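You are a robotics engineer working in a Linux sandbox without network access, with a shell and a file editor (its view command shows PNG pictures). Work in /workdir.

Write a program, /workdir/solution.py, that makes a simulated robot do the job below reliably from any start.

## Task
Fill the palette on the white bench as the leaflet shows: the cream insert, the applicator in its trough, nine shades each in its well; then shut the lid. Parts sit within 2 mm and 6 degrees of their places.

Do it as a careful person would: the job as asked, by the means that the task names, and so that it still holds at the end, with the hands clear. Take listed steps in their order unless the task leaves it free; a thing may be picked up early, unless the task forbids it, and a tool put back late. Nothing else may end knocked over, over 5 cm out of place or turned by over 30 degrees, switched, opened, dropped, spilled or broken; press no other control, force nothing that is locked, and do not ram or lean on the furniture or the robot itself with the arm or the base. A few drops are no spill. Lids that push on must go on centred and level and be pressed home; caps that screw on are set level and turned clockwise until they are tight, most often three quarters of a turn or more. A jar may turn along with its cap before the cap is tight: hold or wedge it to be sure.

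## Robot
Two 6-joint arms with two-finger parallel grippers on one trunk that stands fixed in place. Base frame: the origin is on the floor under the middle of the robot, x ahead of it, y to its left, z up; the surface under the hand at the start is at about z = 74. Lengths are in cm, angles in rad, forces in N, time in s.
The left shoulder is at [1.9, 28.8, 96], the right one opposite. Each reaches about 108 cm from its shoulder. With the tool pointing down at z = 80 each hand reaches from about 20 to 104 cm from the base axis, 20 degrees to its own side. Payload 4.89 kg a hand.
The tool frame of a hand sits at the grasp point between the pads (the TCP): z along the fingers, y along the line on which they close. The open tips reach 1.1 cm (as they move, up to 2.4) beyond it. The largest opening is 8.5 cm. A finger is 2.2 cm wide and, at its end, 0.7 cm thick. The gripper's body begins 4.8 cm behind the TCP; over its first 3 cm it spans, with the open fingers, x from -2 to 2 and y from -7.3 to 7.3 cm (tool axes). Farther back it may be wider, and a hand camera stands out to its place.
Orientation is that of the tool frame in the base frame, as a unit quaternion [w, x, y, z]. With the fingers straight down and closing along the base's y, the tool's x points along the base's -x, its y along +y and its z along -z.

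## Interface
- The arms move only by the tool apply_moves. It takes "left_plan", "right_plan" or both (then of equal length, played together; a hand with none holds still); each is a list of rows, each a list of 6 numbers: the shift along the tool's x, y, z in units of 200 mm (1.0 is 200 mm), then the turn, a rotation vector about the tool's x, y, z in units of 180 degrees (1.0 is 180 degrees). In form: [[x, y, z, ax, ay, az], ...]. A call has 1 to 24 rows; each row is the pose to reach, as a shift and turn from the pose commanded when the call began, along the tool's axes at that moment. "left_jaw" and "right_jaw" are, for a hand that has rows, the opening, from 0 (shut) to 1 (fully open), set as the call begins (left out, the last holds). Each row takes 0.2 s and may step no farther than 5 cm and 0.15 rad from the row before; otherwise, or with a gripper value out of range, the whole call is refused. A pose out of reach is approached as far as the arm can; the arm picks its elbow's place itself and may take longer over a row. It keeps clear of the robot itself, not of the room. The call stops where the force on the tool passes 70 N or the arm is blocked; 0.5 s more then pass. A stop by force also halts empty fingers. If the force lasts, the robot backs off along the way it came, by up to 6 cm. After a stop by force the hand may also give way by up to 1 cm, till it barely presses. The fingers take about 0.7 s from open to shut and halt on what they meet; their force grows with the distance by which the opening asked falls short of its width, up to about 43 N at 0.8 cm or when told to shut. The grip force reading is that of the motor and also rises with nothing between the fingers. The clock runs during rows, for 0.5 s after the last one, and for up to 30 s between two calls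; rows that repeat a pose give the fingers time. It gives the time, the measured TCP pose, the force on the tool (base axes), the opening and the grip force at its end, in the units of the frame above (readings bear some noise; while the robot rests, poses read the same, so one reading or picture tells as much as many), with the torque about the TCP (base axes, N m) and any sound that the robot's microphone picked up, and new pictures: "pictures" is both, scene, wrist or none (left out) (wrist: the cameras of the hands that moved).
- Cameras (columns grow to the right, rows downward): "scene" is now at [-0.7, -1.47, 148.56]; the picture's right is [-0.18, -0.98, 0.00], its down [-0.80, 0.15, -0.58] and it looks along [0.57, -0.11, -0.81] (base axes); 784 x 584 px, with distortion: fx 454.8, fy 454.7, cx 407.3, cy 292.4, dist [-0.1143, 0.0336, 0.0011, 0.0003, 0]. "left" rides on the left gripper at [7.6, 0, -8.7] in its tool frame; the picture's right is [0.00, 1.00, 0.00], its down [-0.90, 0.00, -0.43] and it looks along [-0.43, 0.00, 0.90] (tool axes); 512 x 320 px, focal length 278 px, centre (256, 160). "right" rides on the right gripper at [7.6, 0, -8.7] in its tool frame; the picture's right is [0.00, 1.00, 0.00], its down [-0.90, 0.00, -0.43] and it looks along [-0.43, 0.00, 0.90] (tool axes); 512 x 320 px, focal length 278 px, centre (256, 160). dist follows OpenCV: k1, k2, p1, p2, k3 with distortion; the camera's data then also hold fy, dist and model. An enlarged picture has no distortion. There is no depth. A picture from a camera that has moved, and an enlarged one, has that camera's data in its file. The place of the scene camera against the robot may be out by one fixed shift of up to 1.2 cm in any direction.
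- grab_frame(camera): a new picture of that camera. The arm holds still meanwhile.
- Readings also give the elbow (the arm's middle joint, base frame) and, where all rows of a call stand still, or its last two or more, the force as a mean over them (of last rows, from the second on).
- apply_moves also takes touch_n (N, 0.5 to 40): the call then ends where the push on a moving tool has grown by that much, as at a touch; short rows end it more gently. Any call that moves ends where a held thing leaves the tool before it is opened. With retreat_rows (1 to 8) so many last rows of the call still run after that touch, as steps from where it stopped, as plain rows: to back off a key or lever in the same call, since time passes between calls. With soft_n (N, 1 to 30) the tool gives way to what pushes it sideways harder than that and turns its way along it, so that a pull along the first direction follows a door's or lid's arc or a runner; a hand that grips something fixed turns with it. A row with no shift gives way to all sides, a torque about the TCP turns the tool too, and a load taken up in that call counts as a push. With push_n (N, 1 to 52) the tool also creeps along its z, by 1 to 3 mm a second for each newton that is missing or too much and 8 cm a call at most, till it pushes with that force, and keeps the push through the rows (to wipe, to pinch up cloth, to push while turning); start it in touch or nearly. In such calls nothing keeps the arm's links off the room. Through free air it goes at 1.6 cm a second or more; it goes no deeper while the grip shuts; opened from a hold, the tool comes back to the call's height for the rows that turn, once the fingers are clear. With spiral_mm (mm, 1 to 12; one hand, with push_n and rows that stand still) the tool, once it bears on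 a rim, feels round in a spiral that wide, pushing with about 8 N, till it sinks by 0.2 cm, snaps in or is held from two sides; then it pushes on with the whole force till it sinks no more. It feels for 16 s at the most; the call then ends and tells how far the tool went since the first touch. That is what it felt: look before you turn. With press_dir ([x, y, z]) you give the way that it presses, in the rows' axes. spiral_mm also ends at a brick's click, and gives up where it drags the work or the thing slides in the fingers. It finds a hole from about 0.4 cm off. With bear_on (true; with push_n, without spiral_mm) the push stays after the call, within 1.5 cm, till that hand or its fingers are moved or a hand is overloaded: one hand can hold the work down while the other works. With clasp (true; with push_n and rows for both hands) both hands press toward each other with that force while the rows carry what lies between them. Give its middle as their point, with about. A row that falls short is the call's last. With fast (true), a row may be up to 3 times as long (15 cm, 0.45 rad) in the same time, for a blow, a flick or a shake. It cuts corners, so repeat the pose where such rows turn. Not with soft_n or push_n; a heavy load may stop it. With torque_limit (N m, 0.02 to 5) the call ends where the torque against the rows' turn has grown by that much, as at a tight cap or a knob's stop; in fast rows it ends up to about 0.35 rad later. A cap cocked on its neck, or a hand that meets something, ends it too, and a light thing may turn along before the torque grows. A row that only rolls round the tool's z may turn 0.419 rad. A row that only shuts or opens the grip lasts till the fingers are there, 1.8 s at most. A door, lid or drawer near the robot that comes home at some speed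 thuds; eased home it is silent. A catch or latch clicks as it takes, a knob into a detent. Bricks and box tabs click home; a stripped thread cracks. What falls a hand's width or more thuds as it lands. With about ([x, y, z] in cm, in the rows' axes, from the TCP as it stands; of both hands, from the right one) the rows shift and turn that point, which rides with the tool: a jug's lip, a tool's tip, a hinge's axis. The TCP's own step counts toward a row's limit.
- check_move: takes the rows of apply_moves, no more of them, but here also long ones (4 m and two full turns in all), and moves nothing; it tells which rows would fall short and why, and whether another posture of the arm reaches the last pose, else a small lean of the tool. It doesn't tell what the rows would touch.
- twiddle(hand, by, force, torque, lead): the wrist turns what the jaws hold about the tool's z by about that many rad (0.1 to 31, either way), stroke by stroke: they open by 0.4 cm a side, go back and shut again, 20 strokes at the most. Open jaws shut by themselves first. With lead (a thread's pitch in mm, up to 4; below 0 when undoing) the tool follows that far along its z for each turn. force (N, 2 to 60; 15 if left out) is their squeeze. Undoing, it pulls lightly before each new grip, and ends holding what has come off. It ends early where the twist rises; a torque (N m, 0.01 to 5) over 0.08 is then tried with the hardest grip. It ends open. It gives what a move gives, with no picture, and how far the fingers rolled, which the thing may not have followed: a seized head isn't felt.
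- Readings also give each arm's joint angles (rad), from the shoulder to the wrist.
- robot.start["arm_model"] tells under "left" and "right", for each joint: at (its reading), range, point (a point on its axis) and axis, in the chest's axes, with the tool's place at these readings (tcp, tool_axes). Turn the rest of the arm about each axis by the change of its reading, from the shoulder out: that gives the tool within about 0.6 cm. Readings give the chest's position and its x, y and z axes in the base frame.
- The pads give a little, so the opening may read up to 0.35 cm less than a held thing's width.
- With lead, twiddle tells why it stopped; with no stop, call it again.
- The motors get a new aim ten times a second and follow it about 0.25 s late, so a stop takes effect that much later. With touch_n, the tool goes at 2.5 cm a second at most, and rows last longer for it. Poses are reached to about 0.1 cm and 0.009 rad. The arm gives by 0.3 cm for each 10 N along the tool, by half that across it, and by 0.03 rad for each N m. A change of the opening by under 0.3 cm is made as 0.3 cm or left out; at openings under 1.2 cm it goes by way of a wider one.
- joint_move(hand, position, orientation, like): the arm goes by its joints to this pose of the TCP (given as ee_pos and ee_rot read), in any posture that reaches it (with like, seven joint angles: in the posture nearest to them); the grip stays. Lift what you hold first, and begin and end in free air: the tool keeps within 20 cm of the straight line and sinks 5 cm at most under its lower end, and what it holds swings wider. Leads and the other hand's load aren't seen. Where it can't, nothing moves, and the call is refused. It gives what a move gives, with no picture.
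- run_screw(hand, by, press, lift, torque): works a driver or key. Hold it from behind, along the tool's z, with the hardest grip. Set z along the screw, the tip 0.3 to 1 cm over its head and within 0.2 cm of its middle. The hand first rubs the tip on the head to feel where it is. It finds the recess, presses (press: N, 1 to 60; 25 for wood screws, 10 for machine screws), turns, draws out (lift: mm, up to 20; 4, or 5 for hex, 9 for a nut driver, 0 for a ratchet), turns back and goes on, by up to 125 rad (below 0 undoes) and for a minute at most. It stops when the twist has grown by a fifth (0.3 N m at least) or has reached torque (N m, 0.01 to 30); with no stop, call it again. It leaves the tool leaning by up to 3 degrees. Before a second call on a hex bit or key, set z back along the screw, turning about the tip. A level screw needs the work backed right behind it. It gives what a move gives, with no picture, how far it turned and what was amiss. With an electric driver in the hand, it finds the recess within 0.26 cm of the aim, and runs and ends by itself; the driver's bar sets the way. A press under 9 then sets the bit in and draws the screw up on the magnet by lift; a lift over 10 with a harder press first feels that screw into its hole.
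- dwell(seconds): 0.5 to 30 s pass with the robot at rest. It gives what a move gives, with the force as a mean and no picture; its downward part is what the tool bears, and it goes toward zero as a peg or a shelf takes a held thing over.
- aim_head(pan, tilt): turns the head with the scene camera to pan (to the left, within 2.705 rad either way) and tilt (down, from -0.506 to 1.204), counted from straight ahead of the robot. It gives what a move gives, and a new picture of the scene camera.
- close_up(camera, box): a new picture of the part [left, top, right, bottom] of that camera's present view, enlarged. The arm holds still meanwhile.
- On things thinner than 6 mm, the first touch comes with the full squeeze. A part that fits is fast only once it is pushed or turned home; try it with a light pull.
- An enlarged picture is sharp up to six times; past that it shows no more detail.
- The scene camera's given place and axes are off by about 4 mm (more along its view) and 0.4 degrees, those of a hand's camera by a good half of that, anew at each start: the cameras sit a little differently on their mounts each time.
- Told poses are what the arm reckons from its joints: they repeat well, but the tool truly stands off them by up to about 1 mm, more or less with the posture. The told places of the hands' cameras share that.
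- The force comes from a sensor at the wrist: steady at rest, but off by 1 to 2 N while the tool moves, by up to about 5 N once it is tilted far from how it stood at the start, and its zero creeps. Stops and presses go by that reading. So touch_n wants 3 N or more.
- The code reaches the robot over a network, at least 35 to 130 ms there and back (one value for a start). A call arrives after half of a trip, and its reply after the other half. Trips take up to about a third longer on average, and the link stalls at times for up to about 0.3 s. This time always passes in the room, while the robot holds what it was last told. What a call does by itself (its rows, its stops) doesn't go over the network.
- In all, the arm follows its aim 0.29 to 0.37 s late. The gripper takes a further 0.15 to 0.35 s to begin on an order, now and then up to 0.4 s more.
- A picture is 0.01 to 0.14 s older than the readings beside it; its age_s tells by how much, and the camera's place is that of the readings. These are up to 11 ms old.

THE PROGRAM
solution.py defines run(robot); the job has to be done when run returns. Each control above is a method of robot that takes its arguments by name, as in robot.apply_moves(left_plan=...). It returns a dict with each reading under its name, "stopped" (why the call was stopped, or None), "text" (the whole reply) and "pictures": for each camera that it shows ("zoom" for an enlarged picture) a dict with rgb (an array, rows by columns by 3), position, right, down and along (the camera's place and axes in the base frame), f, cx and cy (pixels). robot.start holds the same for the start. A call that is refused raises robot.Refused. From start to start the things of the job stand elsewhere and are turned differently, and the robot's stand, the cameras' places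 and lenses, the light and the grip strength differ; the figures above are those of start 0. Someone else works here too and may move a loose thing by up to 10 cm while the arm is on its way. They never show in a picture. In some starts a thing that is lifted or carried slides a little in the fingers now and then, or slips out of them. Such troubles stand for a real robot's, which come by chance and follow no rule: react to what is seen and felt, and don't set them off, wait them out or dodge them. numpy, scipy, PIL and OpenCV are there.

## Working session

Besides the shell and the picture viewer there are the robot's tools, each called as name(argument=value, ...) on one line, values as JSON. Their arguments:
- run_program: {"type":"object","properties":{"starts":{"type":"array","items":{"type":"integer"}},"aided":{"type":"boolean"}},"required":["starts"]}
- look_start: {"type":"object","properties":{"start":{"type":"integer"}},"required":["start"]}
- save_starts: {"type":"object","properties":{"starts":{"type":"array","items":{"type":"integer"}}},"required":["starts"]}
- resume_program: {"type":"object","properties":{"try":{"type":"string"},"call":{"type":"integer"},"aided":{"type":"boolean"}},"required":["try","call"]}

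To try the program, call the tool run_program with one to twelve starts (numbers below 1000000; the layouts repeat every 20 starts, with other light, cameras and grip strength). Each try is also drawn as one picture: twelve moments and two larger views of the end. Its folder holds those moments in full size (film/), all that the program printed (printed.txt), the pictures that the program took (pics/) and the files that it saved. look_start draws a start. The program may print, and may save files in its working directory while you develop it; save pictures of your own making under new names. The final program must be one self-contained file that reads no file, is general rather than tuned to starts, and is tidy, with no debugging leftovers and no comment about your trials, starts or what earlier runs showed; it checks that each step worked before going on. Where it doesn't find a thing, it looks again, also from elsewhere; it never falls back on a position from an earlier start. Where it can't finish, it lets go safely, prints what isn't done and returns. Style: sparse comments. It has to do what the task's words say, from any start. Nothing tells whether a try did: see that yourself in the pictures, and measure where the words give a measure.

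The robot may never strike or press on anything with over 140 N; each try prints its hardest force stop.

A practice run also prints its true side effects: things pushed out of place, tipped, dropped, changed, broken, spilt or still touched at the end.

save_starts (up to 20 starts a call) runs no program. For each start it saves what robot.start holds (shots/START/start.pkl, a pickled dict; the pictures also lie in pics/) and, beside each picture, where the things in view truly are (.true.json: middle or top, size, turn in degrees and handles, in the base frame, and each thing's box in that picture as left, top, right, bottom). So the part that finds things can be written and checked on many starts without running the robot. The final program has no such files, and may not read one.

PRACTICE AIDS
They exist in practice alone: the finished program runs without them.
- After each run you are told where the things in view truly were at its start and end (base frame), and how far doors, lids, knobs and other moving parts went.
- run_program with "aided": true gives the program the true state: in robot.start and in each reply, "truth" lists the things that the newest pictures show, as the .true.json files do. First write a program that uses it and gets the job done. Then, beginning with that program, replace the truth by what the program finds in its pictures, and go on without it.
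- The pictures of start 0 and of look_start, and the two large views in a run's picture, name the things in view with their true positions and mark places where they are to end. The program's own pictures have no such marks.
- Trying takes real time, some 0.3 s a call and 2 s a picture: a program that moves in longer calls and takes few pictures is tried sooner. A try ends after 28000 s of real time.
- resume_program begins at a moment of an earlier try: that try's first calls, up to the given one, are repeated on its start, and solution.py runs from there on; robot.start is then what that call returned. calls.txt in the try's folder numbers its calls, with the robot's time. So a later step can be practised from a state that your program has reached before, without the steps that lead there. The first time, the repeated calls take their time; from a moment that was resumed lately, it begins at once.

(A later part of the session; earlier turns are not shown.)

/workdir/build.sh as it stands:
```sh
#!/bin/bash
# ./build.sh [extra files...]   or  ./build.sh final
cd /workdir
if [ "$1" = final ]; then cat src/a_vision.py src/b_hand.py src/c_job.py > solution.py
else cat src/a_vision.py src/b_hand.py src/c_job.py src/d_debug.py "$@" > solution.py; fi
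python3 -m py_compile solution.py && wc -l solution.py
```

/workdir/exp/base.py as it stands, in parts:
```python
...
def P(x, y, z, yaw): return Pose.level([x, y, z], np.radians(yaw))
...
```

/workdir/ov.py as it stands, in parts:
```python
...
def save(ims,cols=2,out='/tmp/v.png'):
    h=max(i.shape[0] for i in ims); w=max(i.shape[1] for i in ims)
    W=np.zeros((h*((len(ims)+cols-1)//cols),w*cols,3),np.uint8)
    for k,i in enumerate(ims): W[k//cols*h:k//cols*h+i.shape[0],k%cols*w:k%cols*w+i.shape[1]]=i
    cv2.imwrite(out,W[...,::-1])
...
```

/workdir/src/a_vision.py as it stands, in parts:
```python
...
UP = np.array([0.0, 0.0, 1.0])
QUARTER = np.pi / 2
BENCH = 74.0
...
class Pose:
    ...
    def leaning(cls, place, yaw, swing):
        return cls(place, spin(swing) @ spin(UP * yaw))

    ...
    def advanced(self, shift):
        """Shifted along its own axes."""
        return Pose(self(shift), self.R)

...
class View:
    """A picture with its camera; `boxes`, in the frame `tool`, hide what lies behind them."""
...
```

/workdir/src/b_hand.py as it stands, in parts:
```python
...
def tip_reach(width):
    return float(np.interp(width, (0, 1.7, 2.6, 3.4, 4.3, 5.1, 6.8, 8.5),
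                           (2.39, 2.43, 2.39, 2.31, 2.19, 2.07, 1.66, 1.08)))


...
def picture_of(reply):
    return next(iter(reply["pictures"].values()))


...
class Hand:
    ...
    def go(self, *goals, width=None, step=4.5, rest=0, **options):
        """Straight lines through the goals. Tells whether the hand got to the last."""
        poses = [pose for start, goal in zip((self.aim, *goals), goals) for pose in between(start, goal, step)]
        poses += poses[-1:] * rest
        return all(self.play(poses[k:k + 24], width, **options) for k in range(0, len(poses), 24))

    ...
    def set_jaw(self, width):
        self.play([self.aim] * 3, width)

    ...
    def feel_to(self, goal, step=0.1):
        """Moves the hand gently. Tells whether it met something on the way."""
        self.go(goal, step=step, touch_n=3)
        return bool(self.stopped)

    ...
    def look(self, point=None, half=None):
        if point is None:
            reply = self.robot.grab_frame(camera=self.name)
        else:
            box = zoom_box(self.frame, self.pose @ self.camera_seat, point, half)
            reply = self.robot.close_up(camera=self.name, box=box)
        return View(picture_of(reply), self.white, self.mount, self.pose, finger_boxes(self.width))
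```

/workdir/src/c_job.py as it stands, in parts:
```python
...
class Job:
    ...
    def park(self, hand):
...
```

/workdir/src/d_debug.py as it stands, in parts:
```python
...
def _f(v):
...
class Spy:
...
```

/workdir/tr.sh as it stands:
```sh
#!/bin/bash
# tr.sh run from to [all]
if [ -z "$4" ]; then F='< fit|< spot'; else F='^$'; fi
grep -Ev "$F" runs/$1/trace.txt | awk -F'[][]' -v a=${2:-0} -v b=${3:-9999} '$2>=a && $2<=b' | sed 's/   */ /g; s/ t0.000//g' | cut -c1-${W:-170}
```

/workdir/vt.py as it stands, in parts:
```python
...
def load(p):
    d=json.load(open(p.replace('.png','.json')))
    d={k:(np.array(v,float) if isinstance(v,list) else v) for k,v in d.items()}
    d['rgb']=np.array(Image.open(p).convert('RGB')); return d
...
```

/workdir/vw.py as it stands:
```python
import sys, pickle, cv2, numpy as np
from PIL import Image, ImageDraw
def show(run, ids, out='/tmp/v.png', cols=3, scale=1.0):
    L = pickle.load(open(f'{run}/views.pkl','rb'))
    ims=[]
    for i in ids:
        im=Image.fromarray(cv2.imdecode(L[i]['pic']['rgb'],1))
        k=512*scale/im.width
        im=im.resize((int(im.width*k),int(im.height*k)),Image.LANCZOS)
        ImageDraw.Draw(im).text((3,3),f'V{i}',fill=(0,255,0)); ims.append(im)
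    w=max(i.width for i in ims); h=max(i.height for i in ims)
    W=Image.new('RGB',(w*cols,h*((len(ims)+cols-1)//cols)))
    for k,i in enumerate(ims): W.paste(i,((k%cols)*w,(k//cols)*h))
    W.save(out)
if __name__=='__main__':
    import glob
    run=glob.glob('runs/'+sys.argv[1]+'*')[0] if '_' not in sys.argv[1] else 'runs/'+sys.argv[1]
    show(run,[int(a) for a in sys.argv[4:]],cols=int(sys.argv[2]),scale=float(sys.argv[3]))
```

run_program(starts=[102,116,108,111,112,113,114,115], aided=true)

```text
start 102: the program ran to its end; ended at 168 s after 89 calls; force stops 0; side effects: none; picture: runs/050_start102/film.png
truly, at the start (base frame, cm): papaya palette middle [70.0, -5.7, 74.6], turned -154.0 degrees; nine well insert middle [73.2, -32.1, 75.4], turned -83.0 degrees; square ivory matte pan middle [56.4, 29.0, 75.5], turned -83.0 degrees; round peach metallic pan middle [63.8, -33.3, 75.5], turned -83.0 degrees; square lemon shimmer pan middle [57.0, -27.3, 75.5], turned -83.0 degrees; square pink metallic pan middle [64.1, 16.2, 75.5], turned -83.0 degrees; round coral red matte pan middle [57.3, 22.2, 75.5], turned -83.0 degrees; square marigold satin pan middle [58.7, -40.8, 75.5], turned -83.0 degrees; square lilac matte pan middle [62.4, 29.7, 75.5], turned -83.0 degrees; round berry glitter pan middle [63.0, -26.5, 75.5], turned -83.0 degrees; round cocoa satin pan middle [58.1, 15.5, 75.5], turned -83.0 degrees; sponge applicator middle [72.8, 24.1, 75.6], turned -173.0 degrees; square fern shimmer pan middle [63.2, 23.0, 75.5], turned -83.0 degrees; left eyeshadow tray middle [66.8, 23.4, 74.8], turned -83.0 degrees; square lagoon matte pan middle [64.7, -40.0, 75.5], turned -83.0 degrees; round cobalt metallic pan middle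 [57.9, -34.0, 75.5], turned -83.0 degrees
truly, at the end (base frame, cm): papaya palette middle [70.0, -5.7, 74.6], turned -154.0 degrees; nine well insert middle [70.5, -6.6, 74.9], turned -64.0 degrees; square ivory matte pan middle [56.4, 29.0, 75.5], turned -83.0 degrees; round peach metallic pan middle [63.8, -33.3, 75.5], turned -83.0 degrees; square lemon shimmer pan middle [57.0, -27.3, 75.5], turned -83.0 degrees; square pink metallic pan middle [64.1, 16.2, 75.5], turned -83.0 degrees; round coral red matte pan middle [57.3, 22.2, 75.5], turned -83.0 degrees; square marigold satin pan middle [58.7, -40.8, 75.5], turned -83.0 degrees; square lilac matte pan middle [62.4, 29.7, 75.5], turned -83.0 degrees; round berry glitter pan middle [63.0, -26.5, 75.5], turned -83.0 degrees; round cocoa satin pan middle [58.1, 15.5, 75.5], turned -83.0 degrees; sponge applicator middle [72.8, 24.1, 75.6], turned -173.0 degrees; square lagoon matte pan middle [64.7, -40.0, 75.5], turned -83.0 degrees; round cobalt metallic pan middle [57.9, -34.0, 75.5], turned -83.0 degrees; right eyeshadow tray middle [67.4, -32.8, 74.6], turned -83.0 degrees
truly, parts that move: papaya palette lid turns from 0 (shut) to 140 (open) degrees: 140 at the start, 140 to 140 on the way, 140 at the end
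Stopped: test over. Not done: applicator, ivory, peach, lemon, pink, coral, marigold, lilac, berry, cocoa, lid.

start 116: the program ran to its end; ended at 290 s after 148 calls; force stops 0; side effects: none; picture: runs/050_start116/film.png
truly, at the start (base frame, cm): papaya palette middle [52.6, 2.5, 74.6], turned -166.0 degrees; nine well insert middle [60.0, -27.8, 75.4], turned -83.0 degrees; square ivory matte pan middle [48.9, 40.9, 75.5], turned -100.0 degrees; round peach metallic pan middle [50.7, -28.9, 75.5], turned -83.0 degrees; square lemon shimmer pan middle [43.9, -22.9, 75.5], turned -83.0 degrees; square pink metallic pan middle [52.6, 26.5, 75.5], turned -100.0 degrees; round coral red matte pan middle [47.8, 34.2, 75.5], turned -100.0 degrees; square marigold satin pan middle [45.5, -36.4, 75.5], turned -83.0 degrees; square lilac matte pan middle [54.9, 39.9, 75.5], turned -100.0 degrees; round berry glitter pan middle [49.9, -22.2, 75.5], turned -83.0 degrees; round cocoa satin pan middle [46.7, 27.5, 75.5], turned -100.0 degrees; sponge applicator middle [63.3, 31.6, 75.6], turned 170.0 degrees; left eyeshadow tray middle [57.3, 32.6, 74.8], turned -100.0 degrees; square fern shimmer pan middle [53.7, 33.2, 75.5], turned -100.0 degrees; square lagoon matte pan middle [51.5, -35.7, 75.5], turned -83.0 degrees; right eyeshadow tray middle [54.2, -28.5, 74.6], turned -83.0 degrees
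truly, at the end (base frame, cm): papaya palette middle [52.6, 2.5, 74.6], turned -166.0 degrees; nine well insert middle [52.8, 1.5, 74.9], turned -165.0 degrees; square ivory matte pan middle [48.9, 40.9, 75.5], turned -100.0 degrees; round peach metallic pan middle [50.2, -29.1, 75.5], turned -87.0 degrees; square lemon shimmer pan middle [43.4, -23.0, 75.5], turned -83.0 degrees; square pink metallic pan middle [52.6, 26.5, 75.5], turned -100.0 degrees; round coral red matte pan middle [47.8, 34.2, 75.5], turned -100.0 degrees; square marigold satin pan middle [45.0, -36.5, 75.5], turned -83.0 degrees; square lilac matte pan middle [54.9, 39.9, 75.5], turned -100.0 degrees; round berry glitter pan middle [49.9, -22.3, 75.5], turned -83.0 degrees; round cocoa satin pan middle [46.7, 27.5, 75.5], turned -100.0 degrees; sponge applicator middle [63.3, 31.6, 75.6], turned 170.0 degrees; square lagoon matte pan middle [50.9, -35.9, 75.5], turned -83.0 degrees; square fern shimmer pan middle [53.7, 33.2, 75.5], turned -100.0 degrees; left eyeshadow tray middle [57.3, 32.6, 74.8], turned -100.0 degrees; round cobalt metallic pan middle [44.2, -29.8, 75.5], turned -83.0 degrees
truly, parts that move: papaya palette lid turns from 0 (shut) to 140 (open) degrees: 140 at the start, 140 to 140 on the way, 140 at the end
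Stopped: test over. Not done: applicator, ivory, peach, lemon, pink, coral, marigold, lilac, berry, cocoa, lid.

start 108: the program ran to its end; ended at 166 s after 95 calls; force stops 0; side effects: none; picture: runs/050_start108/film.png
truly, at the start (base frame, cm): papaya palette middle [67.5, 3.3, 74.6], turned -116.0 degrees; nine well insert middle [73.6, -25.1, 75.4], turned -90.0 degrees; square ivory matte pan middle [55.1, 38.5, 75.5], turned -96.0 degrees; round peach metallic pan middle [64.2, -25.1, 75.5], turned -90.0 degrees; square lemon shimmer pan middle [58.2, -18.3, 75.5], turned -90.0 degrees; square pink metallic pan middle [59.7, 24.3, 75.5], turned -96.0 degrees; round coral red matte pan middle [54.4, 31.7, 75.5], turned -96.0 degrees; square marigold satin pan middle [58.3, -31.9, 75.5], turned -90.0 degrees; square lilac matte pan middle [61.1, 37.9, 75.5], turned -96.0 degrees; round berry glitter pan middle [64.2, -18.3, 75.5], turned -90.0 degrees; round cocoa satin pan middle [53.7, 25.0, 75.5], turned -96.0 degrees; sponge applicator middle [70.0, 30.1, 75.6], turned 174.0 degrees; square lagoon matte pan middle [64.3, -31.9, 75.5], turned -90.0 degrees; round cobalt metallic pan middle [58.2, -25.1, 75.5], turned -90.0 degrees; right eyeshadow tray middle [67.8, -25.1, 74.6], turned -90.0 degrees; square fern shimmer pan middle [60.4, 31.1, 75.5], turned -96.0 degrees
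truly, at the end (base frame, cm): papaya palette middle [67.5, 3.3, 74.6], turned -116.0 degrees; nine well insert middle [68.5, 2.9, 74.9], turned -116.0 degrees; square ivory matte pan middle [55.1, 38.5, 75.5], turned -96.0 degrees; round peach metallic pan middle [64.2, -25.1, 75.5], turned -90.0 degrees; square lemon shimmer pan middle [58.2, -18.3, 75.5], turned -90.0 degrees; square pink metallic pan middle [59.7, 24.3, 75.5], turned -96.0 degrees; round coral red matte pan middle [54.4, 31.7, 75.5], turned -96.0 degrees; square marigold satin pan middle [58.3, -31.9, 75.5], turned -90.0 degrees; square lilac matte pan middle [61.1, 37.9, 75.5], turned -96.0 degrees; round berry glitter pan middle [64.2, -18.3, 75.5], turned -90.0 degrees; round cocoa satin pan middle [53.7, 25.0, 75.5], turned -96.0 degrees; sponge applicator middle [70.0, 30.1, 75.6], turned 174.0 degrees; square fern shimmer pan middle [60.4, 31.1, 75.5], turned -96.0 degrees; square lagoon matte pan middle [64.3, -31.9, 75.5], turned -90.0 degrees; left eyeshadow tray middle [64.0, 30.7, 74.8], turned -96.0 degrees; round cobalt metallic pan middle [58.2, -25.1, 75.5], turned -90.0 degrees
truly, parts that move: papaya palette lid turns from 0 (shut) to 140 (open) degrees: 140 at the start, 140 to 140 on the way, 140 at the end
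Stopped: test over. Not done: applicator, ivory, peach, lemon, pink, coral, marigold, lilac, berry, cocoa, lid.

start 111: the program ran to its end; ended at 166 s after 87 calls; force stops 0; side effects: none; picture: runs/050_start111/film.png
truly, at the start (base frame, cm): papaya palette middle [67.8, -15.4, 74.6], turned 143.0 degrees; nine well insert middle [67.4, -42.2, 75.4], turned -91.0 degrees; square ivory matte pan middle [53.5, 26.1, 75.5], turned -98.0 degrees; round peach metallic pan middle [58.0, -42.0, 75.5], turned -91.0 degrees; square lemon shimmer pan middle [52.2, -35.0, 75.5], turned -91.0 degrees; square pink metallic pan middle [57.6, 11.8, 75.5], turned -98.0 degrees; round coral red matte pan middle [52.6, 19.3, 75.5], turned -98.0 degrees; square marigold satin pan middle [51.9, -48.6, 75.5], turned -91.0 degrees; square lilac matte pan middle [59.5, 25.3, 75.5], turned -98.0 degrees; round berry glitter pan middle [58.2, -35.2, 75.5], turned -91.0 degrees; round cocoa satin pan middle [51.7, 12.6, 75.5], turned -98.0 degrees; sponge applicator middle [68.1, 17.2, 75.6], turned 172.0 degrees; papaya palette lid middle [60.0, -25.7, 79.7], turned to 140.0 degrees (shut 0.0, open 140.0); round cobalt metallic pan middle [52.0, -41.8, 75.5], turned -91.0 degrees; square lagoon matte pan middle [57.9, -48.8, 75.5], turned -91.0 degrees; right eyeshadow tray middle [61.6, -42.1, 74.6], turned -91.0 degrees
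truly, at the end (base frame, cm): papaya palette middle [67.7, -15.3, 74.6], turned 143.0 degrees; nine well insert middle [67.1, -16.2, 74.9], turned 143.0 degrees; square ivory matte pan middle [53.5, 26.1, 75.5], turned -98.0 degrees; round peach metallic pan middle [58.0, -42.0, 75.5], turned -91.0 degrees; square lemon shimmer pan middle [52.2, -35.0, 75.5], turned -91.0 degrees; square pink metallic pan middle [57.6, 11.8, 75.5], turned -98.0 degrees; round coral red matte pan middle [52.6, 19.3, 75.5], turned -98.0 degrees; square marigold satin pan middle [51.9, -48.6, 75.5], turned -91.0 degrees; square lilac matte pan middle [59.5, 25.3, 75.5], turned -98.0 degrees; round berry glitter pan middle [58.2, -35.2, 75.5], turned -91.0 degrees; round cocoa satin pan middle [51.7, 12.6, 75.5], turned -98.0 degrees; sponge applicator middle [68.1, 17.2, 75.6], turned 172.0 degrees; round cobalt metallic pan middle [52.0, -41.8, 75.5], turned -91.0 degrees; square lagoon matte pan middle [57.9, -48.8, 75.5], turned -91.0 degrees; papaya palette lid middle [59.9, -25.6, 79.7], turned to 140.0 degrees (shut 0.0, open 140.0); right eyeshadow tray middle [61.6, -42.1, 74.6], turned -91.0 degrees
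truly, parts that move: papaya palette lid turns from 0 (shut) to 140 (open) degrees: 140 at the start, 140 to 140 on the way, 140 at the end
Stopped: test over. Not done: applicator, ivory, peach, lemon, pink, coral, marigold, lilac, berry, cocoa, lid.

start 112: the program ran to its end; ended at 157 s after 87 calls; force stops 0; side effects: none; picture: runs/050_start112/film.png
truly, at the start (base frame, cm): papaya palette middle [46.1, -6.2, 74.6], turned 85.0 degrees; nine well insert middle [51.8, -38.6, 75.4], turned -90.0 degrees; square ivory matte pan middle [33.8, 24.1, 75.5], turned -74.0 degrees; round peach metallic pan middle [42.4, -38.6, 75.5], turned -90.0 degrees; square lemon shimmer pan middle [36.5, -31.8, 75.5], turned -90.0 degrees; square pink metallic pan middle [43.3, 12.7, 75.5], turned -74.0 degrees; round coral red matte pan middle [35.7, 17.6, 75.5], turned -74.0 degrees; square marigold satin pan middle [36.4, -45.4, 75.5], turned -90.0 degrees; square lilac matte pan middle [39.5, 25.8, 75.5], turned -74.0 degrees; round berry glitter pan middle [42.5, -31.8, 75.5], turned -90.0 degrees; round cocoa satin pan middle [37.5, 11.0, 75.5], turned -74.0 degrees; sponge applicator middle [50.7, 21.9, 75.6], turned -164.0 degrees; leaflet middle [78.3, -1.7, 87.3], turned -87.0 degrees; square lagoon matte pan middle [42.4, -45.4, 75.5], turned -90.0 degrees; right eyeshadow tray middle [46.0, -38.6, 74.6], turned -90.0 degrees; left eyeshadow tray middle [44.9, 20.2, 74.8], turned -74.0 degrees
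truly, at the end (base frame, cm): papaya palette middle [46.1, -6.1, 74.6], turned 86.0 degrees; nine well insert middle [45.1, -6.1, 74.9], turned 176.0 degrees; square ivory matte pan middle [33.8, 24.1, 75.5], turned -74.0 degrees; round peach metallic pan middle [42.4, -38.6, 75.5], turned -90.0 degrees; square lemon shimmer pan middle [36.5, -31.8, 75.5], turned -90.0 degrees; square pink metallic pan middle [43.3, 12.7, 75.5], turned -74.0 degrees; round coral red matte pan middle [35.7, 17.6, 75.5], turned -74.0 degrees; square marigold satin pan middle [36.4, -45.4, 75.5], turned -90.0 degrees; square lilac matte pan middle [39.5, 25.8, 75.5], turned -74.0 degrees; round berry glitter pan middle [42.5, -31.8, 75.5], turned -90.0 degrees; round cocoa satin pan middle [37.5, 11.0, 75.5], turned -74.0 degrees; sponge applicator middle [50.7, 21.9, 75.6], turned -164.0 degrees; square lagoon matte pan middle [42.4, -45.4, 75.5], turned -90.0 degrees; right eyeshadow tray middle [46.0, -38.6, 74.6], turned -90.0 degrees; round cobalt metallic pan middle [36.4, -38.6, 75.5], turned -90.0 degrees
truly, parts that move: papaya palette lid turns from 0 (shut) to 140 (open) degrees: 140 at the start, 140 to 140 on the way, 140 at the end
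Stopped: test over. Not done: applicator, ivory, peach, lemon, pink, coral, marigold, lilac, berry, cocoa, lid.

start 113: the program ran to its end; ended at 165 s after 93 calls; force stops 0; side effects: none; picture: runs/050_start113/film.png
truly, at the start (base frame, cm): papaya palette middle [44.2, 3.3, 74.6], turned 17.0 degrees; nine well insert middle [56.4, -23.6, 75.4], turned -77.0 degrees; square ivory matte pan middle [39.4, 37.9, 75.5], turned -78.0 degrees; round peach metallic pan middle [47.3, -25.7, 75.5], turned -77.0 degrees; square lemon shimmer pan middle [39.9, -20.4, 75.5], turned -77.0 degrees; square pink metallic pan middle [48.1, 25.9, 75.5], turned -78.0 degrees; round coral red matte pan middle [40.8, 31.3, 75.5], turned -78.0 degrees; square marigold satin pan middle [42.9, -33.7, 75.5], turned -77.0 degrees; square lilac matte pan middle [45.3, 39.2, 75.5], turned -78.0 degrees; round berry glitter pan middle [45.7, -19.1, 75.5], turned -77.0 degrees; round cocoa satin pan middle [42.2, 24.6, 75.5], turned -78.0 degrees; sponge applicator middle [56.1, 34.5, 75.6], turned -168.0 degrees; square lagoon matte pan middle [48.8, -32.3, 75.5], turned -77.0 degrees; right eyeshadow tray middle [50.8, -24.9, 74.6], turned -77.0 degrees; round cobalt metallic pan middle [41.4, -27.0, 75.5], turned -77.0 degrees; left eyeshadow tray middle [50.2, 33.3, 74.8], turned -78.0 degrees
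truly, at the end (base frame, cm): papaya palette middle [44.2, 3.3, 74.6], turned 17.0 degrees; nine well insert middle [43.9, 4.3, 74.9], turned 107.0 degrees; square ivory matte pan middle [39.4, 37.9, 75.5], turned -78.0 degrees; round peach metallic pan middle [47.3, -25.7, 75.5], turned -77.0 degrees; square lemon shimmer pan middle [39.9, -20.4, 75.5], turned -77.0 degrees; square pink metallic pan middle [48.1, 25.9, 75.5], turned -78.0 degrees; round coral red matte pan middle [40.8, 31.3, 75.5], turned -78.0 degrees; square marigold satin pan middle [42.9, -33.7, 75.5], turned -77.0 degrees; square lilac matte pan middle [45.3, 39.2, 75.5], turned -78.0 degrees; round berry glitter pan middle [45.7, -19.1, 75.5], turned -77.0 degrees; round cocoa satin pan middle [42.2, 24.6, 75.5], turned -78.0 degrees; sponge applicator middle [56.1, 34.5, 75.6], turned -168.0 degrees; square lagoon matte pan middle [48.8, -32.3, 75.5], turned -77.0 degrees; square fern shimmer pan middle [46.7, 32.5, 75.5], turned -78.0 degrees; left eyeshadow tray middle [50.2, 33.3, 74.8], turned -78.0 degrees; round cobalt metallic pan middle [41.4, -27.0, 75.5], turned -77.0 degrees
truly, parts that move: papaya palette lid turns from 0 (shut) to 140 (open) degrees: 140 at the start, 140 to 140 on the way, 140 at the end
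Stopped: test over. Not done: applicator, ivory, peach, lemon, pink, coral, marigold, lilac, berry, cocoa, lid.

start 114: the program ran to its end; ended at 112 s after 55 calls; force stops 0; side effects: none; picture: runs/050_start114/film.png
truly, at the start (base frame, cm): papaya palette middle [38.5, -11.6, 74.6], turned -160.0 degrees; nine well insert middle [51.6, -39.6, 75.4], turned -93.0 degrees; square ivory matte pan middle [39.0, 24.7, 75.5], turned -91.0 degrees; round peach metallic pan middle [42.2, -39.2, 75.5], turned -93.0 degrees; square lemon shimmer pan middle [36.5, -32.1, 75.5], turned -93.0 degrees; square pink metallic pan middle [44.8, 11.0, 75.5], turned -91.0 degrees; round coral red matte pan middle [38.9, 17.9, 75.5], turned -91.0 degrees; square marigold satin pan middle [35.9, -45.7, 75.5], turned -93.0 degrees; square lilac matte pan middle [45.0, 24.6, 75.5], turned -91.0 degrees; round berry glitter pan middle [42.5, -32.4, 75.5], turned -93.0 degrees; round cocoa satin pan middle [38.8, 11.1, 75.5], turned -91.0 degrees; sponge applicator middle [54.6, 17.6, 75.6], turned 179.0 degrees; leaflet middle [76.7, -17.0, 87.3], turned -83.0 degrees; papaya palette lid middle [42.9, -23.8, 79.7], turned to 140.0 degrees (shut 0.0, open 140.0); square lagoon matte pan middle [41.9, -46.0, 75.5], turned -93.0 degrees; square fern shimmer pan middle [44.9, 17.8, 75.5], turned -91.0 degrees
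truly, at the end (base frame, cm): papaya palette middle [38.5, -11.6, 74.6], turned -160.0 degrees; nine well insert middle [38.9, -12.6, 74.9], turned -160.0 degrees; square ivory matte pan middle [39.0, 24.7, 75.5], turned -91.0 degrees; round peach metallic pan middle [42.2, -39.2, 75.5], turned -93.0 degrees; square lemon shimmer pan middle [36.5, -32.1, 75.5], turned -93.0 degrees; square pink metallic pan middle [44.8, 11.0, 75.5], turned -91.0 degrees; round coral red matte pan middle [38.9, 17.9, 75.5], turned -91.0 degrees; square marigold satin pan middle [35.9, -45.7, 75.5], turned -93.0 degrees; square lilac matte pan middle [45.0, 24.6, 75.5], turned -91.0 degrees; round berry glitter pan middle [42.5, -32.4, 75.5], turned -93.0 degrees; round cocoa satin pan middle [38.8, 11.1, 75.5], turned -91.0 degrees; sponge applicator middle [54.6, 17.6, 75.6], turned 179.0 degrees; square lagoon matte pan middle [41.9, -46.0, 75.5], turned -93.0 degrees; right eyeshadow tray middle [45.8, -39.4, 74.6], turned -93.0 degrees; papaya palette lid middle [42.9, -23.8, 79.7], turned to 140.0 degrees (shut 0.0, open 140.0); round cobalt metallic pan middle [36.2, -38.9, 75.5], turned -93.0 degrees
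truly, parts that move: papaya palette lid turns from 0 (shut) to 140 (open) degrees: 140 at the start, 140 to 140 on the way, 140 at the end
Stopped: test over. Not done: applicator, ivory, peach, lemon, pink, coral, marigold, lilac, berry, cocoa, lid.

start 115: the program ran to its end; ended at 166 s after 94 calls; force stops 0; side effects: none; picture: runs/050_start115/film.png
truly, at the start (base frame, cm): papaya palette middle [56.7, -2.4, 74.6], turned -62.0 degrees; nine well insert middle [68.0, -32.5, 75.4], turned -92.0 degrees; square ivory matte pan middle [52.7, 35.0, 75.5], turned -91.0 degrees; round peach metallic pan middle [58.7, -32.2, 75.5], turned -92.0 degrees; square lemon shimmer pan middle [52.8, -25.3, 75.5], turned -92.0 degrees; square pink metallic pan middle [58.3, 21.3, 75.5], turned -91.0 degrees; round coral red matte pan middle [52.5, 28.3, 75.5], turned -91.0 degrees; square marigold satin pan middle [52.5, -38.9, 75.5], turned -92.0 degrees; square lilac matte pan middle [58.7, 34.9, 75.5], turned -91.0 degrees; round berry glitter pan middle [58.8, -25.4, 75.5], turned -92.0 degrees; round cocoa satin pan middle [52.3, 21.5, 75.5], turned -91.0 degrees; sponge applicator middle [68.2, 27.9, 75.6], turned 179.0 degrees; papaya palette lid middle [68.1, 3.5, 79.7], turned to 140.0 degrees (shut 0.0, open 140.0); square lagoon matte pan middle [58.5, -39.0, 75.5], turned -92.0 degrees; round cobalt metallic pan middle [52.7, -32.1, 75.5], turned -92.0 degrees; right eyeshadow tray middle [62.3, -32.3, 74.6], turned -92.0 degrees
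truly, at the end (base frame, cm): papaya palette middle [56.7, -2.4, 74.6], turned -62.0 degrees; nine well insert middle [57.6, -1.9, 74.9], turned -62.0 degrees; square ivory matte pan middle [52.7, 35.0, 75.5], turned -91.0 degrees; round peach metallic pan middle [58.7, -32.2, 75.5], turned -92.0 degrees; square lemon shimmer pan middle [52.8, -25.3, 75.5], turned -92.0 degrees; square pink metallic pan middle [58.3, 21.3, 75.5], turned -91.0 degrees; round coral red matte pan middle [52.5, 28.3, 75.5], turned -91.0 degrees; square marigold satin pan middle [52.5, -38.9, 75.5], turned -92.0 degrees; square lilac matte pan middle [58.7, 34.9, 75.5], turned -91.0 degrees; round berry glitter pan middle [58.8, -25.4, 75.5], turned -92.0 degrees; round cocoa satin pan middle [52.3, 21.5, 75.5], turned -91.0 degrees; sponge applicator middle [68.2, 27.9, 75.6], turned 179.0 degrees; square lagoon matte pan middle [58.5, -39.0, 75.5], turned -92.0 degrees; round cobalt metallic pan middle [52.7, -32.1, 75.5], turned -92.0 degrees; square fern shimmer pan middle [58.5, 28.1, 75.5], turned -91.0 degrees; right eyeshadow tray middle [62.3, -32.3, 74.6], turned -92.0 degrees
truly, parts that move: papaya palette lid turns from 0 (shut) to 140 (open) degrees: 140 at the start, 140 to 140 on the way, 140 at the end
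Stopped: test over. Not done: applicator, ivory, peach, lemon, pink, coral, marigold, lilac, berry, cocoa, lid.
```

```bash
cd /workdir && python3 sm.py 050 | grep -v '^   ' | sed -E 's/(G!){4,}/G!+/g'; cp -r src/* src_v6/; 
# find examples of face-down pans in earlier runs
grep -H "DROP" runs/*/trace.txt | grep -E "tilt (1[0-8][0-9]|9[0-9]) " | sed 's/runs\///; s/trace.txt://' | cut -c1-150
```

```text
050_start102 l inse:g<z75.3 t4 4.7,1.2 @42>g+ OVER:+
050_start108 l inse:g<z75.3 t8 20.8,15.3 @41>g+ OVER:+
050_start111 l inse:g<z75.4 t11 -12.1,2.9 @42>g+ OVER:+
050_start112 l inse:g<z75.3 t0 -4.7,-0.4 @42>g+ OVER:+
050_start113 ll inse:g<z75.3 t0 0.7,-3.6 @45>g+ OVER:+
050_start114 l{left hand out of reach, approached as @9}{left hand out of reach, approached as @13} inse:g<z74.9 t0 -0.1,1.2 @44>+
050_start115 l inse:g<z75.4 t1 9.6,-0.2 @42>g+ OVER:+
050_start116  inse:g<z75.4 t0 2.6,30.2 @36>G!G!g[LOST@86]g+ OVER:+
031_start0/[128]   DROP applicator 10/21 at [51.1 10.5 74.7] tilt 90 pal [-17.8  -8.3] hand <48.01 3.60 78.97 y7.9 t0.004>
031_start10/[177]   DROP applicator 15/23 at [63.7 15.5 74.3] tilt 90 pal [ 8.4 -7.6] hand <64.28 11.47 78.95 y-42.7 t0.003>
031_start10/[584]   DROP coral 5/12 at [52.3 15.7 74.2] tilt 180 pal [13.6  2.5] hand <55.66 11.36 78.95 y16.9 t0.006>
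031_start15/[194]   DROP applicator 29/31 at [51.1 -4.9 74.7] tilt 90 pal [-0.4 -6.1] hand <51.62 -5.10 79.04 y-62.9 t0.002>
031_start15/[804]   DROP cocoa 6/10 at [53.7  5.6 74.2] tilt 180 pal [-8.4  0.9] hand <56.31 -6.29 79.14 y27.3 t0.004>
031_start7/[134]   DROP applicator 1/11 at [61.9 10.7 74.7] tilt 90 pal [22.2  8.3] hand <62.18 1.94 78.94 y68.9 t0.000>
031_start9/[81]   DROP applicator 17/19 at [ 50.5 -13.4  75.5] tilt 91 pal [-1.3 -3.6] hand <51.34 -15.81 78.92 y-13.1 t0.004>
032_start0/[86]   DROP applicator 9/21 at [51.6  9.7 74.7] tilt 90 pal [-16.7  -7.8] hand <49.72 6.46 79.01 y-6.1 t0.004>
032_start0/[265]   DROP pink 2/7 at [50.8  4.7 74.2] tilt 180 pal [-12.2  -5.5] hand <50.43 -0.45 78.95 y-24.7 t0.003>
```

```bash
cd /workdir && W=130 ./tr.sh 032_start0 263 285 | sed -E 's/\(<.*>\) ->/->/' | head -14;  W=130 ./tr.sh 031_start10 583 600 | sed -E 's/\(<.*>\) ->/->/' | head -8; W=130 ./tr.sh 032_start0 263 275 all | grep -o "V[0-9]*" | sort -u | tr '\n' ' '; W=130 ./tr.sh 031_start10 583 594 all | grep -o "V[0-9]*" | sort -u | tr '\n' ' '; W=130 ./tr.sh 031_start15 804 814 all | grep -o "V[0-9]*" | sort -u | tr '\n' ' '
```

```text
[265] DROP pink 2/7 at [50.8 4.7 74.2] tilt 180 pal [-12.2 -5.5] hand <50.43 -0.45 78.95 y-24.7 t0.003>
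[265] < put_in left pink <-0.03 0.02 -1.73 y-0.0 t0.002> -> None
[265] > locate left pink -0.43 True
[272] < measure pink (V78 V79 V80) () -> (None 0.00)
[272] < locate -> ()
[272] > look_around left pink [50.098 4.57 75.194]
[281] < look_around -> False
[281] > search pink
[281] > survey (pink) 0.00
[584] DROP coral 5/12 at [52.3 15.7 74.2] tilt 180 pal [13.6 2.5] hand <55.66 11.36 78.95 y16.9 t0.006>
[585] < put_in left coral <-0.06 0.10 -1.71 y0.0 t0.002> -> None
[585] > locate left coral -0.75 True
[592] < measure coral (V171 V172 V173) () -> (None 0.00)
[592] < locate -> ()
[592] > search coral left
V78 V79 V80 V81 V171 V172 V173 V174 V240 V241 V242 
```

```bash
cd /workdir && python3 vw.py 032_start0 3 1 78 79 80 && cp /tmp/v.png /tmp/a.png && python3 vw.py 031_start10 3 1 171 172 173 && cp /tmp/v.png /tmp/b.png && python3 vw.py 031_start15 3 1 240 241 242 && python3 -c "
from PIL import Image
a=[Image.open(f'/tmp/{n}.png') for n in 'abv']
W=Image.new('RGB',(a[0].width,sum(i.height for i in a)))
y=0
for i in a: W.paste(i,(0,y)); y+=i.height
W.save('/tmp/v.png')"
```

```text
(no output)
```

View /tmp/v.png

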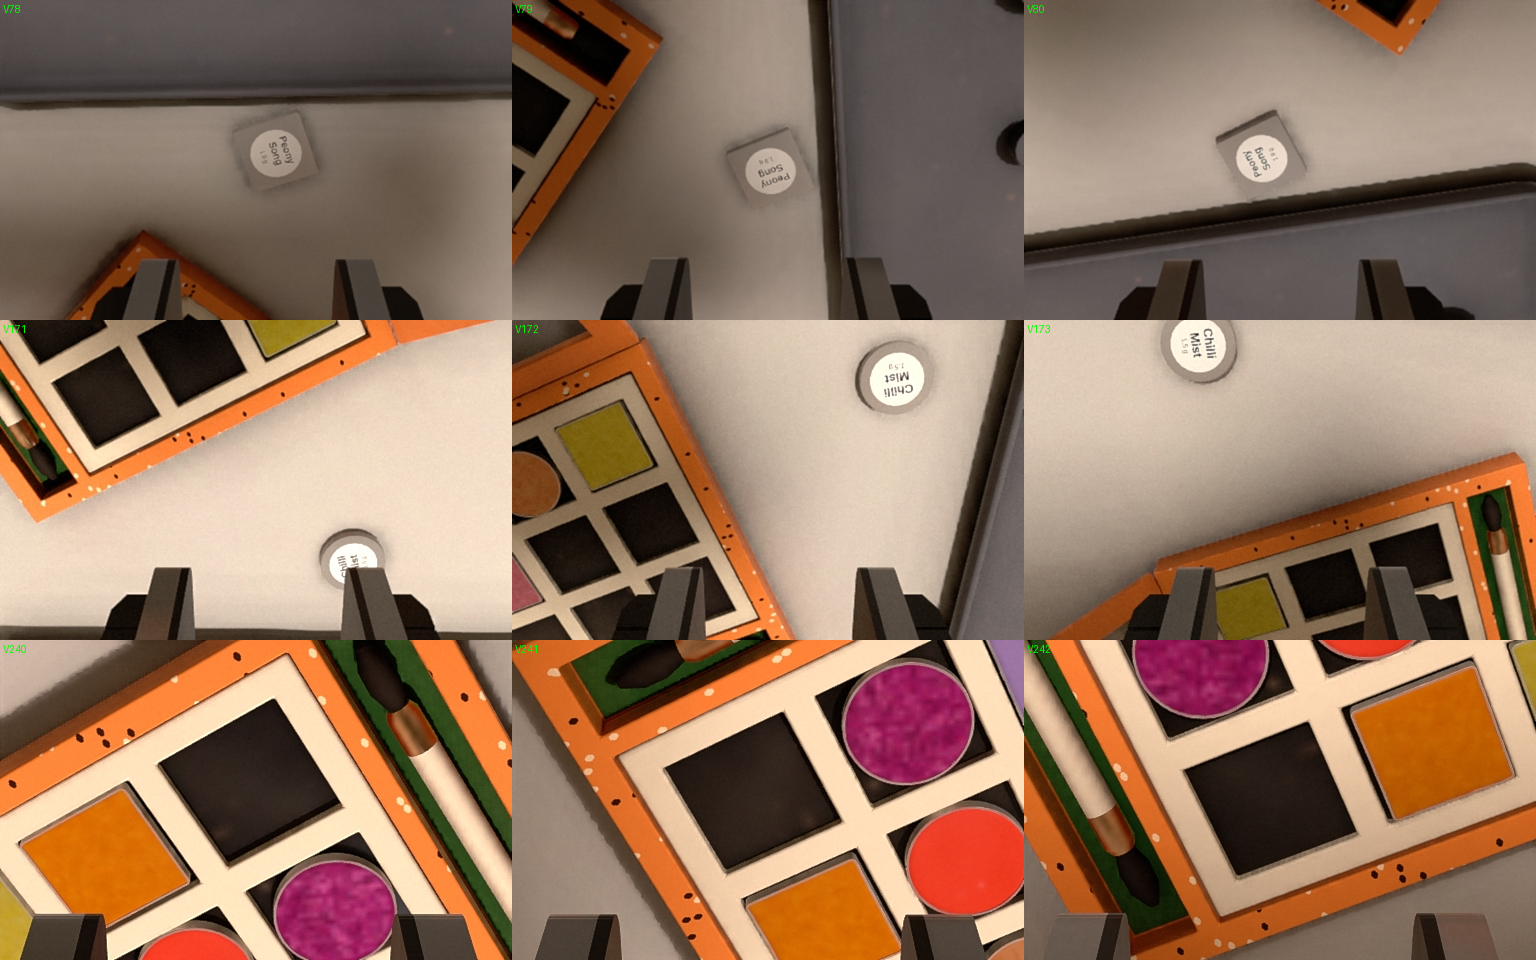

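```bash
cd /workdir && cat > exp/e13.py <<'E'
def experiment(robot):
    robot = Spy(robot); job = Job(robot)
    job.seen['palette'] = P(48.0, -8.4, 75.2, -127)
    left, right = job.hands
    for h in job.hands: job.park(h)
    def st(h, tag): print('  ', tag, h.name, _f(h.pose), 'w %.2f g %.0f' % (h.width, h.grip), np.round(h.force, 1), h.stopped)
    for giver, taker in ((left, right), (right, left)):
        meet = np.array([55, 0, BENCH + 36.0])
        def facing(hand, yaw, back): return Pose.leaning(meet, yaw, [-QUARTER * hand.side, 0, 0]).advanced(UP * (tip_reach(2.6) + back))
        ok = giver.go(facing(giver, QUARTER * giver.side, 8), facing(giver, QUARTER * giver.side, 0), width=2.6, rest=1); st(giver, ok)
        ok = taker.go(facing(taker, 0, 15), facing(taker, 0, 3), width=3.4, rest=1); st(taker, ok)
        taker.look(); robot.grab_frame(camera='scene')
        ok = taker.feel_to(facing(taker, 0, -0.55), 0.2); st(taker, ok)
        taker.set_jaw(2.6); st(taker, 'jaw')
        taker.look(); giver.look(); View(picture_of(robot.grab_frame(camera='scene')))
        r = robot.dwell(seconds=0.5); print(r['left_joint angles'], r['right_joint angles'], r['left_elbow'], r['right_elbow'])
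        taker.go(facing(taker, 0, 15)); giver.go(facing(giver, QUARTER * giver.side, 15))
        for h in job.hands: job.park(h); st(h, 'parked')
E
./build.sh exp/base.py exp/e13.py
```

```text
1650 solution.py
```

run_program(starts=[0], aided=true)

```text
start 0: the program ran to its end; ended at 69 s after 34 calls; force stops 0; side effects: none; picture: runs/051_start0/film.png
truly, at the start (base frame, cm): papaya palette middle [48.0, -8.3, 74.6], turned -127.0 degrees; nine well insert middle [59.9, -35.1, 75.4], turned -90.0 degrees; square ivory matte pan middle [42.1, 27.3, 75.5], turned -85.0 degrees; round peach metallic pan middle [50.5, -35.1, 75.5], turned -90.0 degrees; square lemon shimmer pan middle [44.5, -28.3, 75.5], turned -90.0 degrees; square pink metallic pan middle [49.2, 14.3, 75.5], turned -85.0 degrees; round coral red matte pan middle [42.7, 20.6, 75.5], turned -85.0 degrees; square marigold satin pan middle [44.4, -41.9, 75.5], turned -90.0 degrees; square lilac matte pan middle [48.1, 27.8, 75.5], turned -85.0 degrees; round berry glitter pan middle [50.5, -28.3, 75.5], turned -90.0 degrees; round cocoa satin pan middle [43.2, 13.8, 75.5], turned -85.0 degrees; sponge applicator middle [58.3, 21.8, 75.6], turned -175.0 degrees; square lagoon matte pan middle [50.4, -41.9, 75.5], turned -90.0 degrees; square fern shimmer pan middle [48.6, 21.0, 75.5], turned -85.0 degrees; left eyeshadow tray middle [52.2, 21.3, 74.8], turned -85.0 degrees; right eyeshadow tray middle [54.1, -35.1, 74.6], turned -90.0 degrees
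truly, at the end (base frame, cm): papaya palette middle [48.0, -8.3, 74.6], turned -127.0 degrees; nine well insert middle [59.9, -35.1, 75.4], turned -90.0 degrees; square ivory matte pan middle [42.1, 27.3, 75.5], turned -85.0 degrees; round peach metallic pan middle [50.5, -35.1, 75.5], turned -90.0 degrees; square lemon shimmer pan middle [44.5, -28.3, 75.5], turned -90.0 degrees; square pink metallic pan middle [49.2, 14.3, 75.5], turned -85.0 degrees; round coral red matte pan middle [42.7, 20.6, 75.5], turned -85.0 degrees; square marigold satin pan middle [44.4, -41.9, 75.5], turned -90.0 degrees; square lilac matte pan middle [48.1, 27.8, 75.5], turned -85.0 degrees; round berry glitter pan middle [50.5, -28.3, 75.5], turned -90.0 degrees; round cocoa satin pan middle [43.2, 13.8, 75.5], turned -85.0 degrees; sponge applicator middle [58.3, 21.8, 75.6], turned -175.0 degrees; square lagoon matte pan middle [50.4, -41.9, 75.5], turned -90.0 degrees; right eyeshadow tray middle [54.1, -35.1, 74.6], turned -90.0 degrees; round cobalt metallic pan middle [44.5, -35.1, 75.5], turned -90.0 degrees; papaya palette lid middle [58.4, -16.0, 79.7], turned to 140.0 degrees (shut 0.0, open 140.0)
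truly, parts that move: papaya palette lid turns from 0 (shut) to 140 (open) degrees: 140 at the start, 140 to 140 on the way, 140 at the end
   True left <55.06 2.34 109.87 y90.0 t1.572> w 2.61 g 0 [-1.2 -1.9  1.4] None
   True right <55.00 -5.36 109.99 y0.2 t1.571> w 3.37 g 0 [-1.4  0.8 -2.4] None
   False right <55.01 -1.85 109.98 y0.2 t1.571> w 3.37 g 0 [-1.4  0.5 -2.2] None
   jaw right <55.01 -1.85 109.99 y0.2 t1.571> w 2.57 g 0 [-1.6  0.9 -2.4] None
[0.042, 0.333, 0.0, 1.665, 0.431, -0.042, 0.003] [0.052, 0.337, 0.0, 1.656, 0.419, -0.051, -1.576] [19.88, 40.69, 136.21] [20.0, -40.6, 136.08]
   parked left <55.03 44.99 114.05 y-0.1 t0.000> w 2.61 g 0 [-0.6 -0.7 -0.5] None
   parked right <55.01 -45.05 114.02 y0.0 t0.008> w 2.57 g 0 [ 0.   0.5 -0.2] None
   True right <55.04 -2.38 109.84 y-90.2 t1.571> w 2.57 g 0 [-1.5  0.8 -2.5] None
   True left <55.01 5.39 109.92 y0.0 t1.569> w 3.40 g 0 [-0.9 -2.   1.5] None
   False left <55.03 1.86 109.87 y0.2 t1.568> w 3.40 g 0 [-1.2 -2.   1.6] None
   jaw left <55.03 1.86 109.87 y0.2 t1.568> w 2.61 g 0 [-1.1 -2.   1.6] None
[0.051, 0.356, 0.0, 1.634, 0.34, -0.049, -1.646] [0.04, 0.339, 0.0, 1.66, 0.403, -0.042, -0.023] [20.71, 40.51, 135.81] [19.99, -40.69, 136.12]
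   parked left <54.91 45.01 114.05 y-0.2 t0.003> w 2.61 g 0 [-0.6 -0.5 -0.3] None
   parked right <55.02 -45.02 113.95 y0.0 t0.003> w 2.57 g 0 [0.  0.3 0. ] None
```

```bash
cd /workdir && python3 - <<'E'
import pickle
L=pickle.load(open('runs/051_start0/views.pkl','rb')); print(len(L))
E
python3 vw.py 051_start0 2 1.3 2 3 4 5
```

```text
10
```

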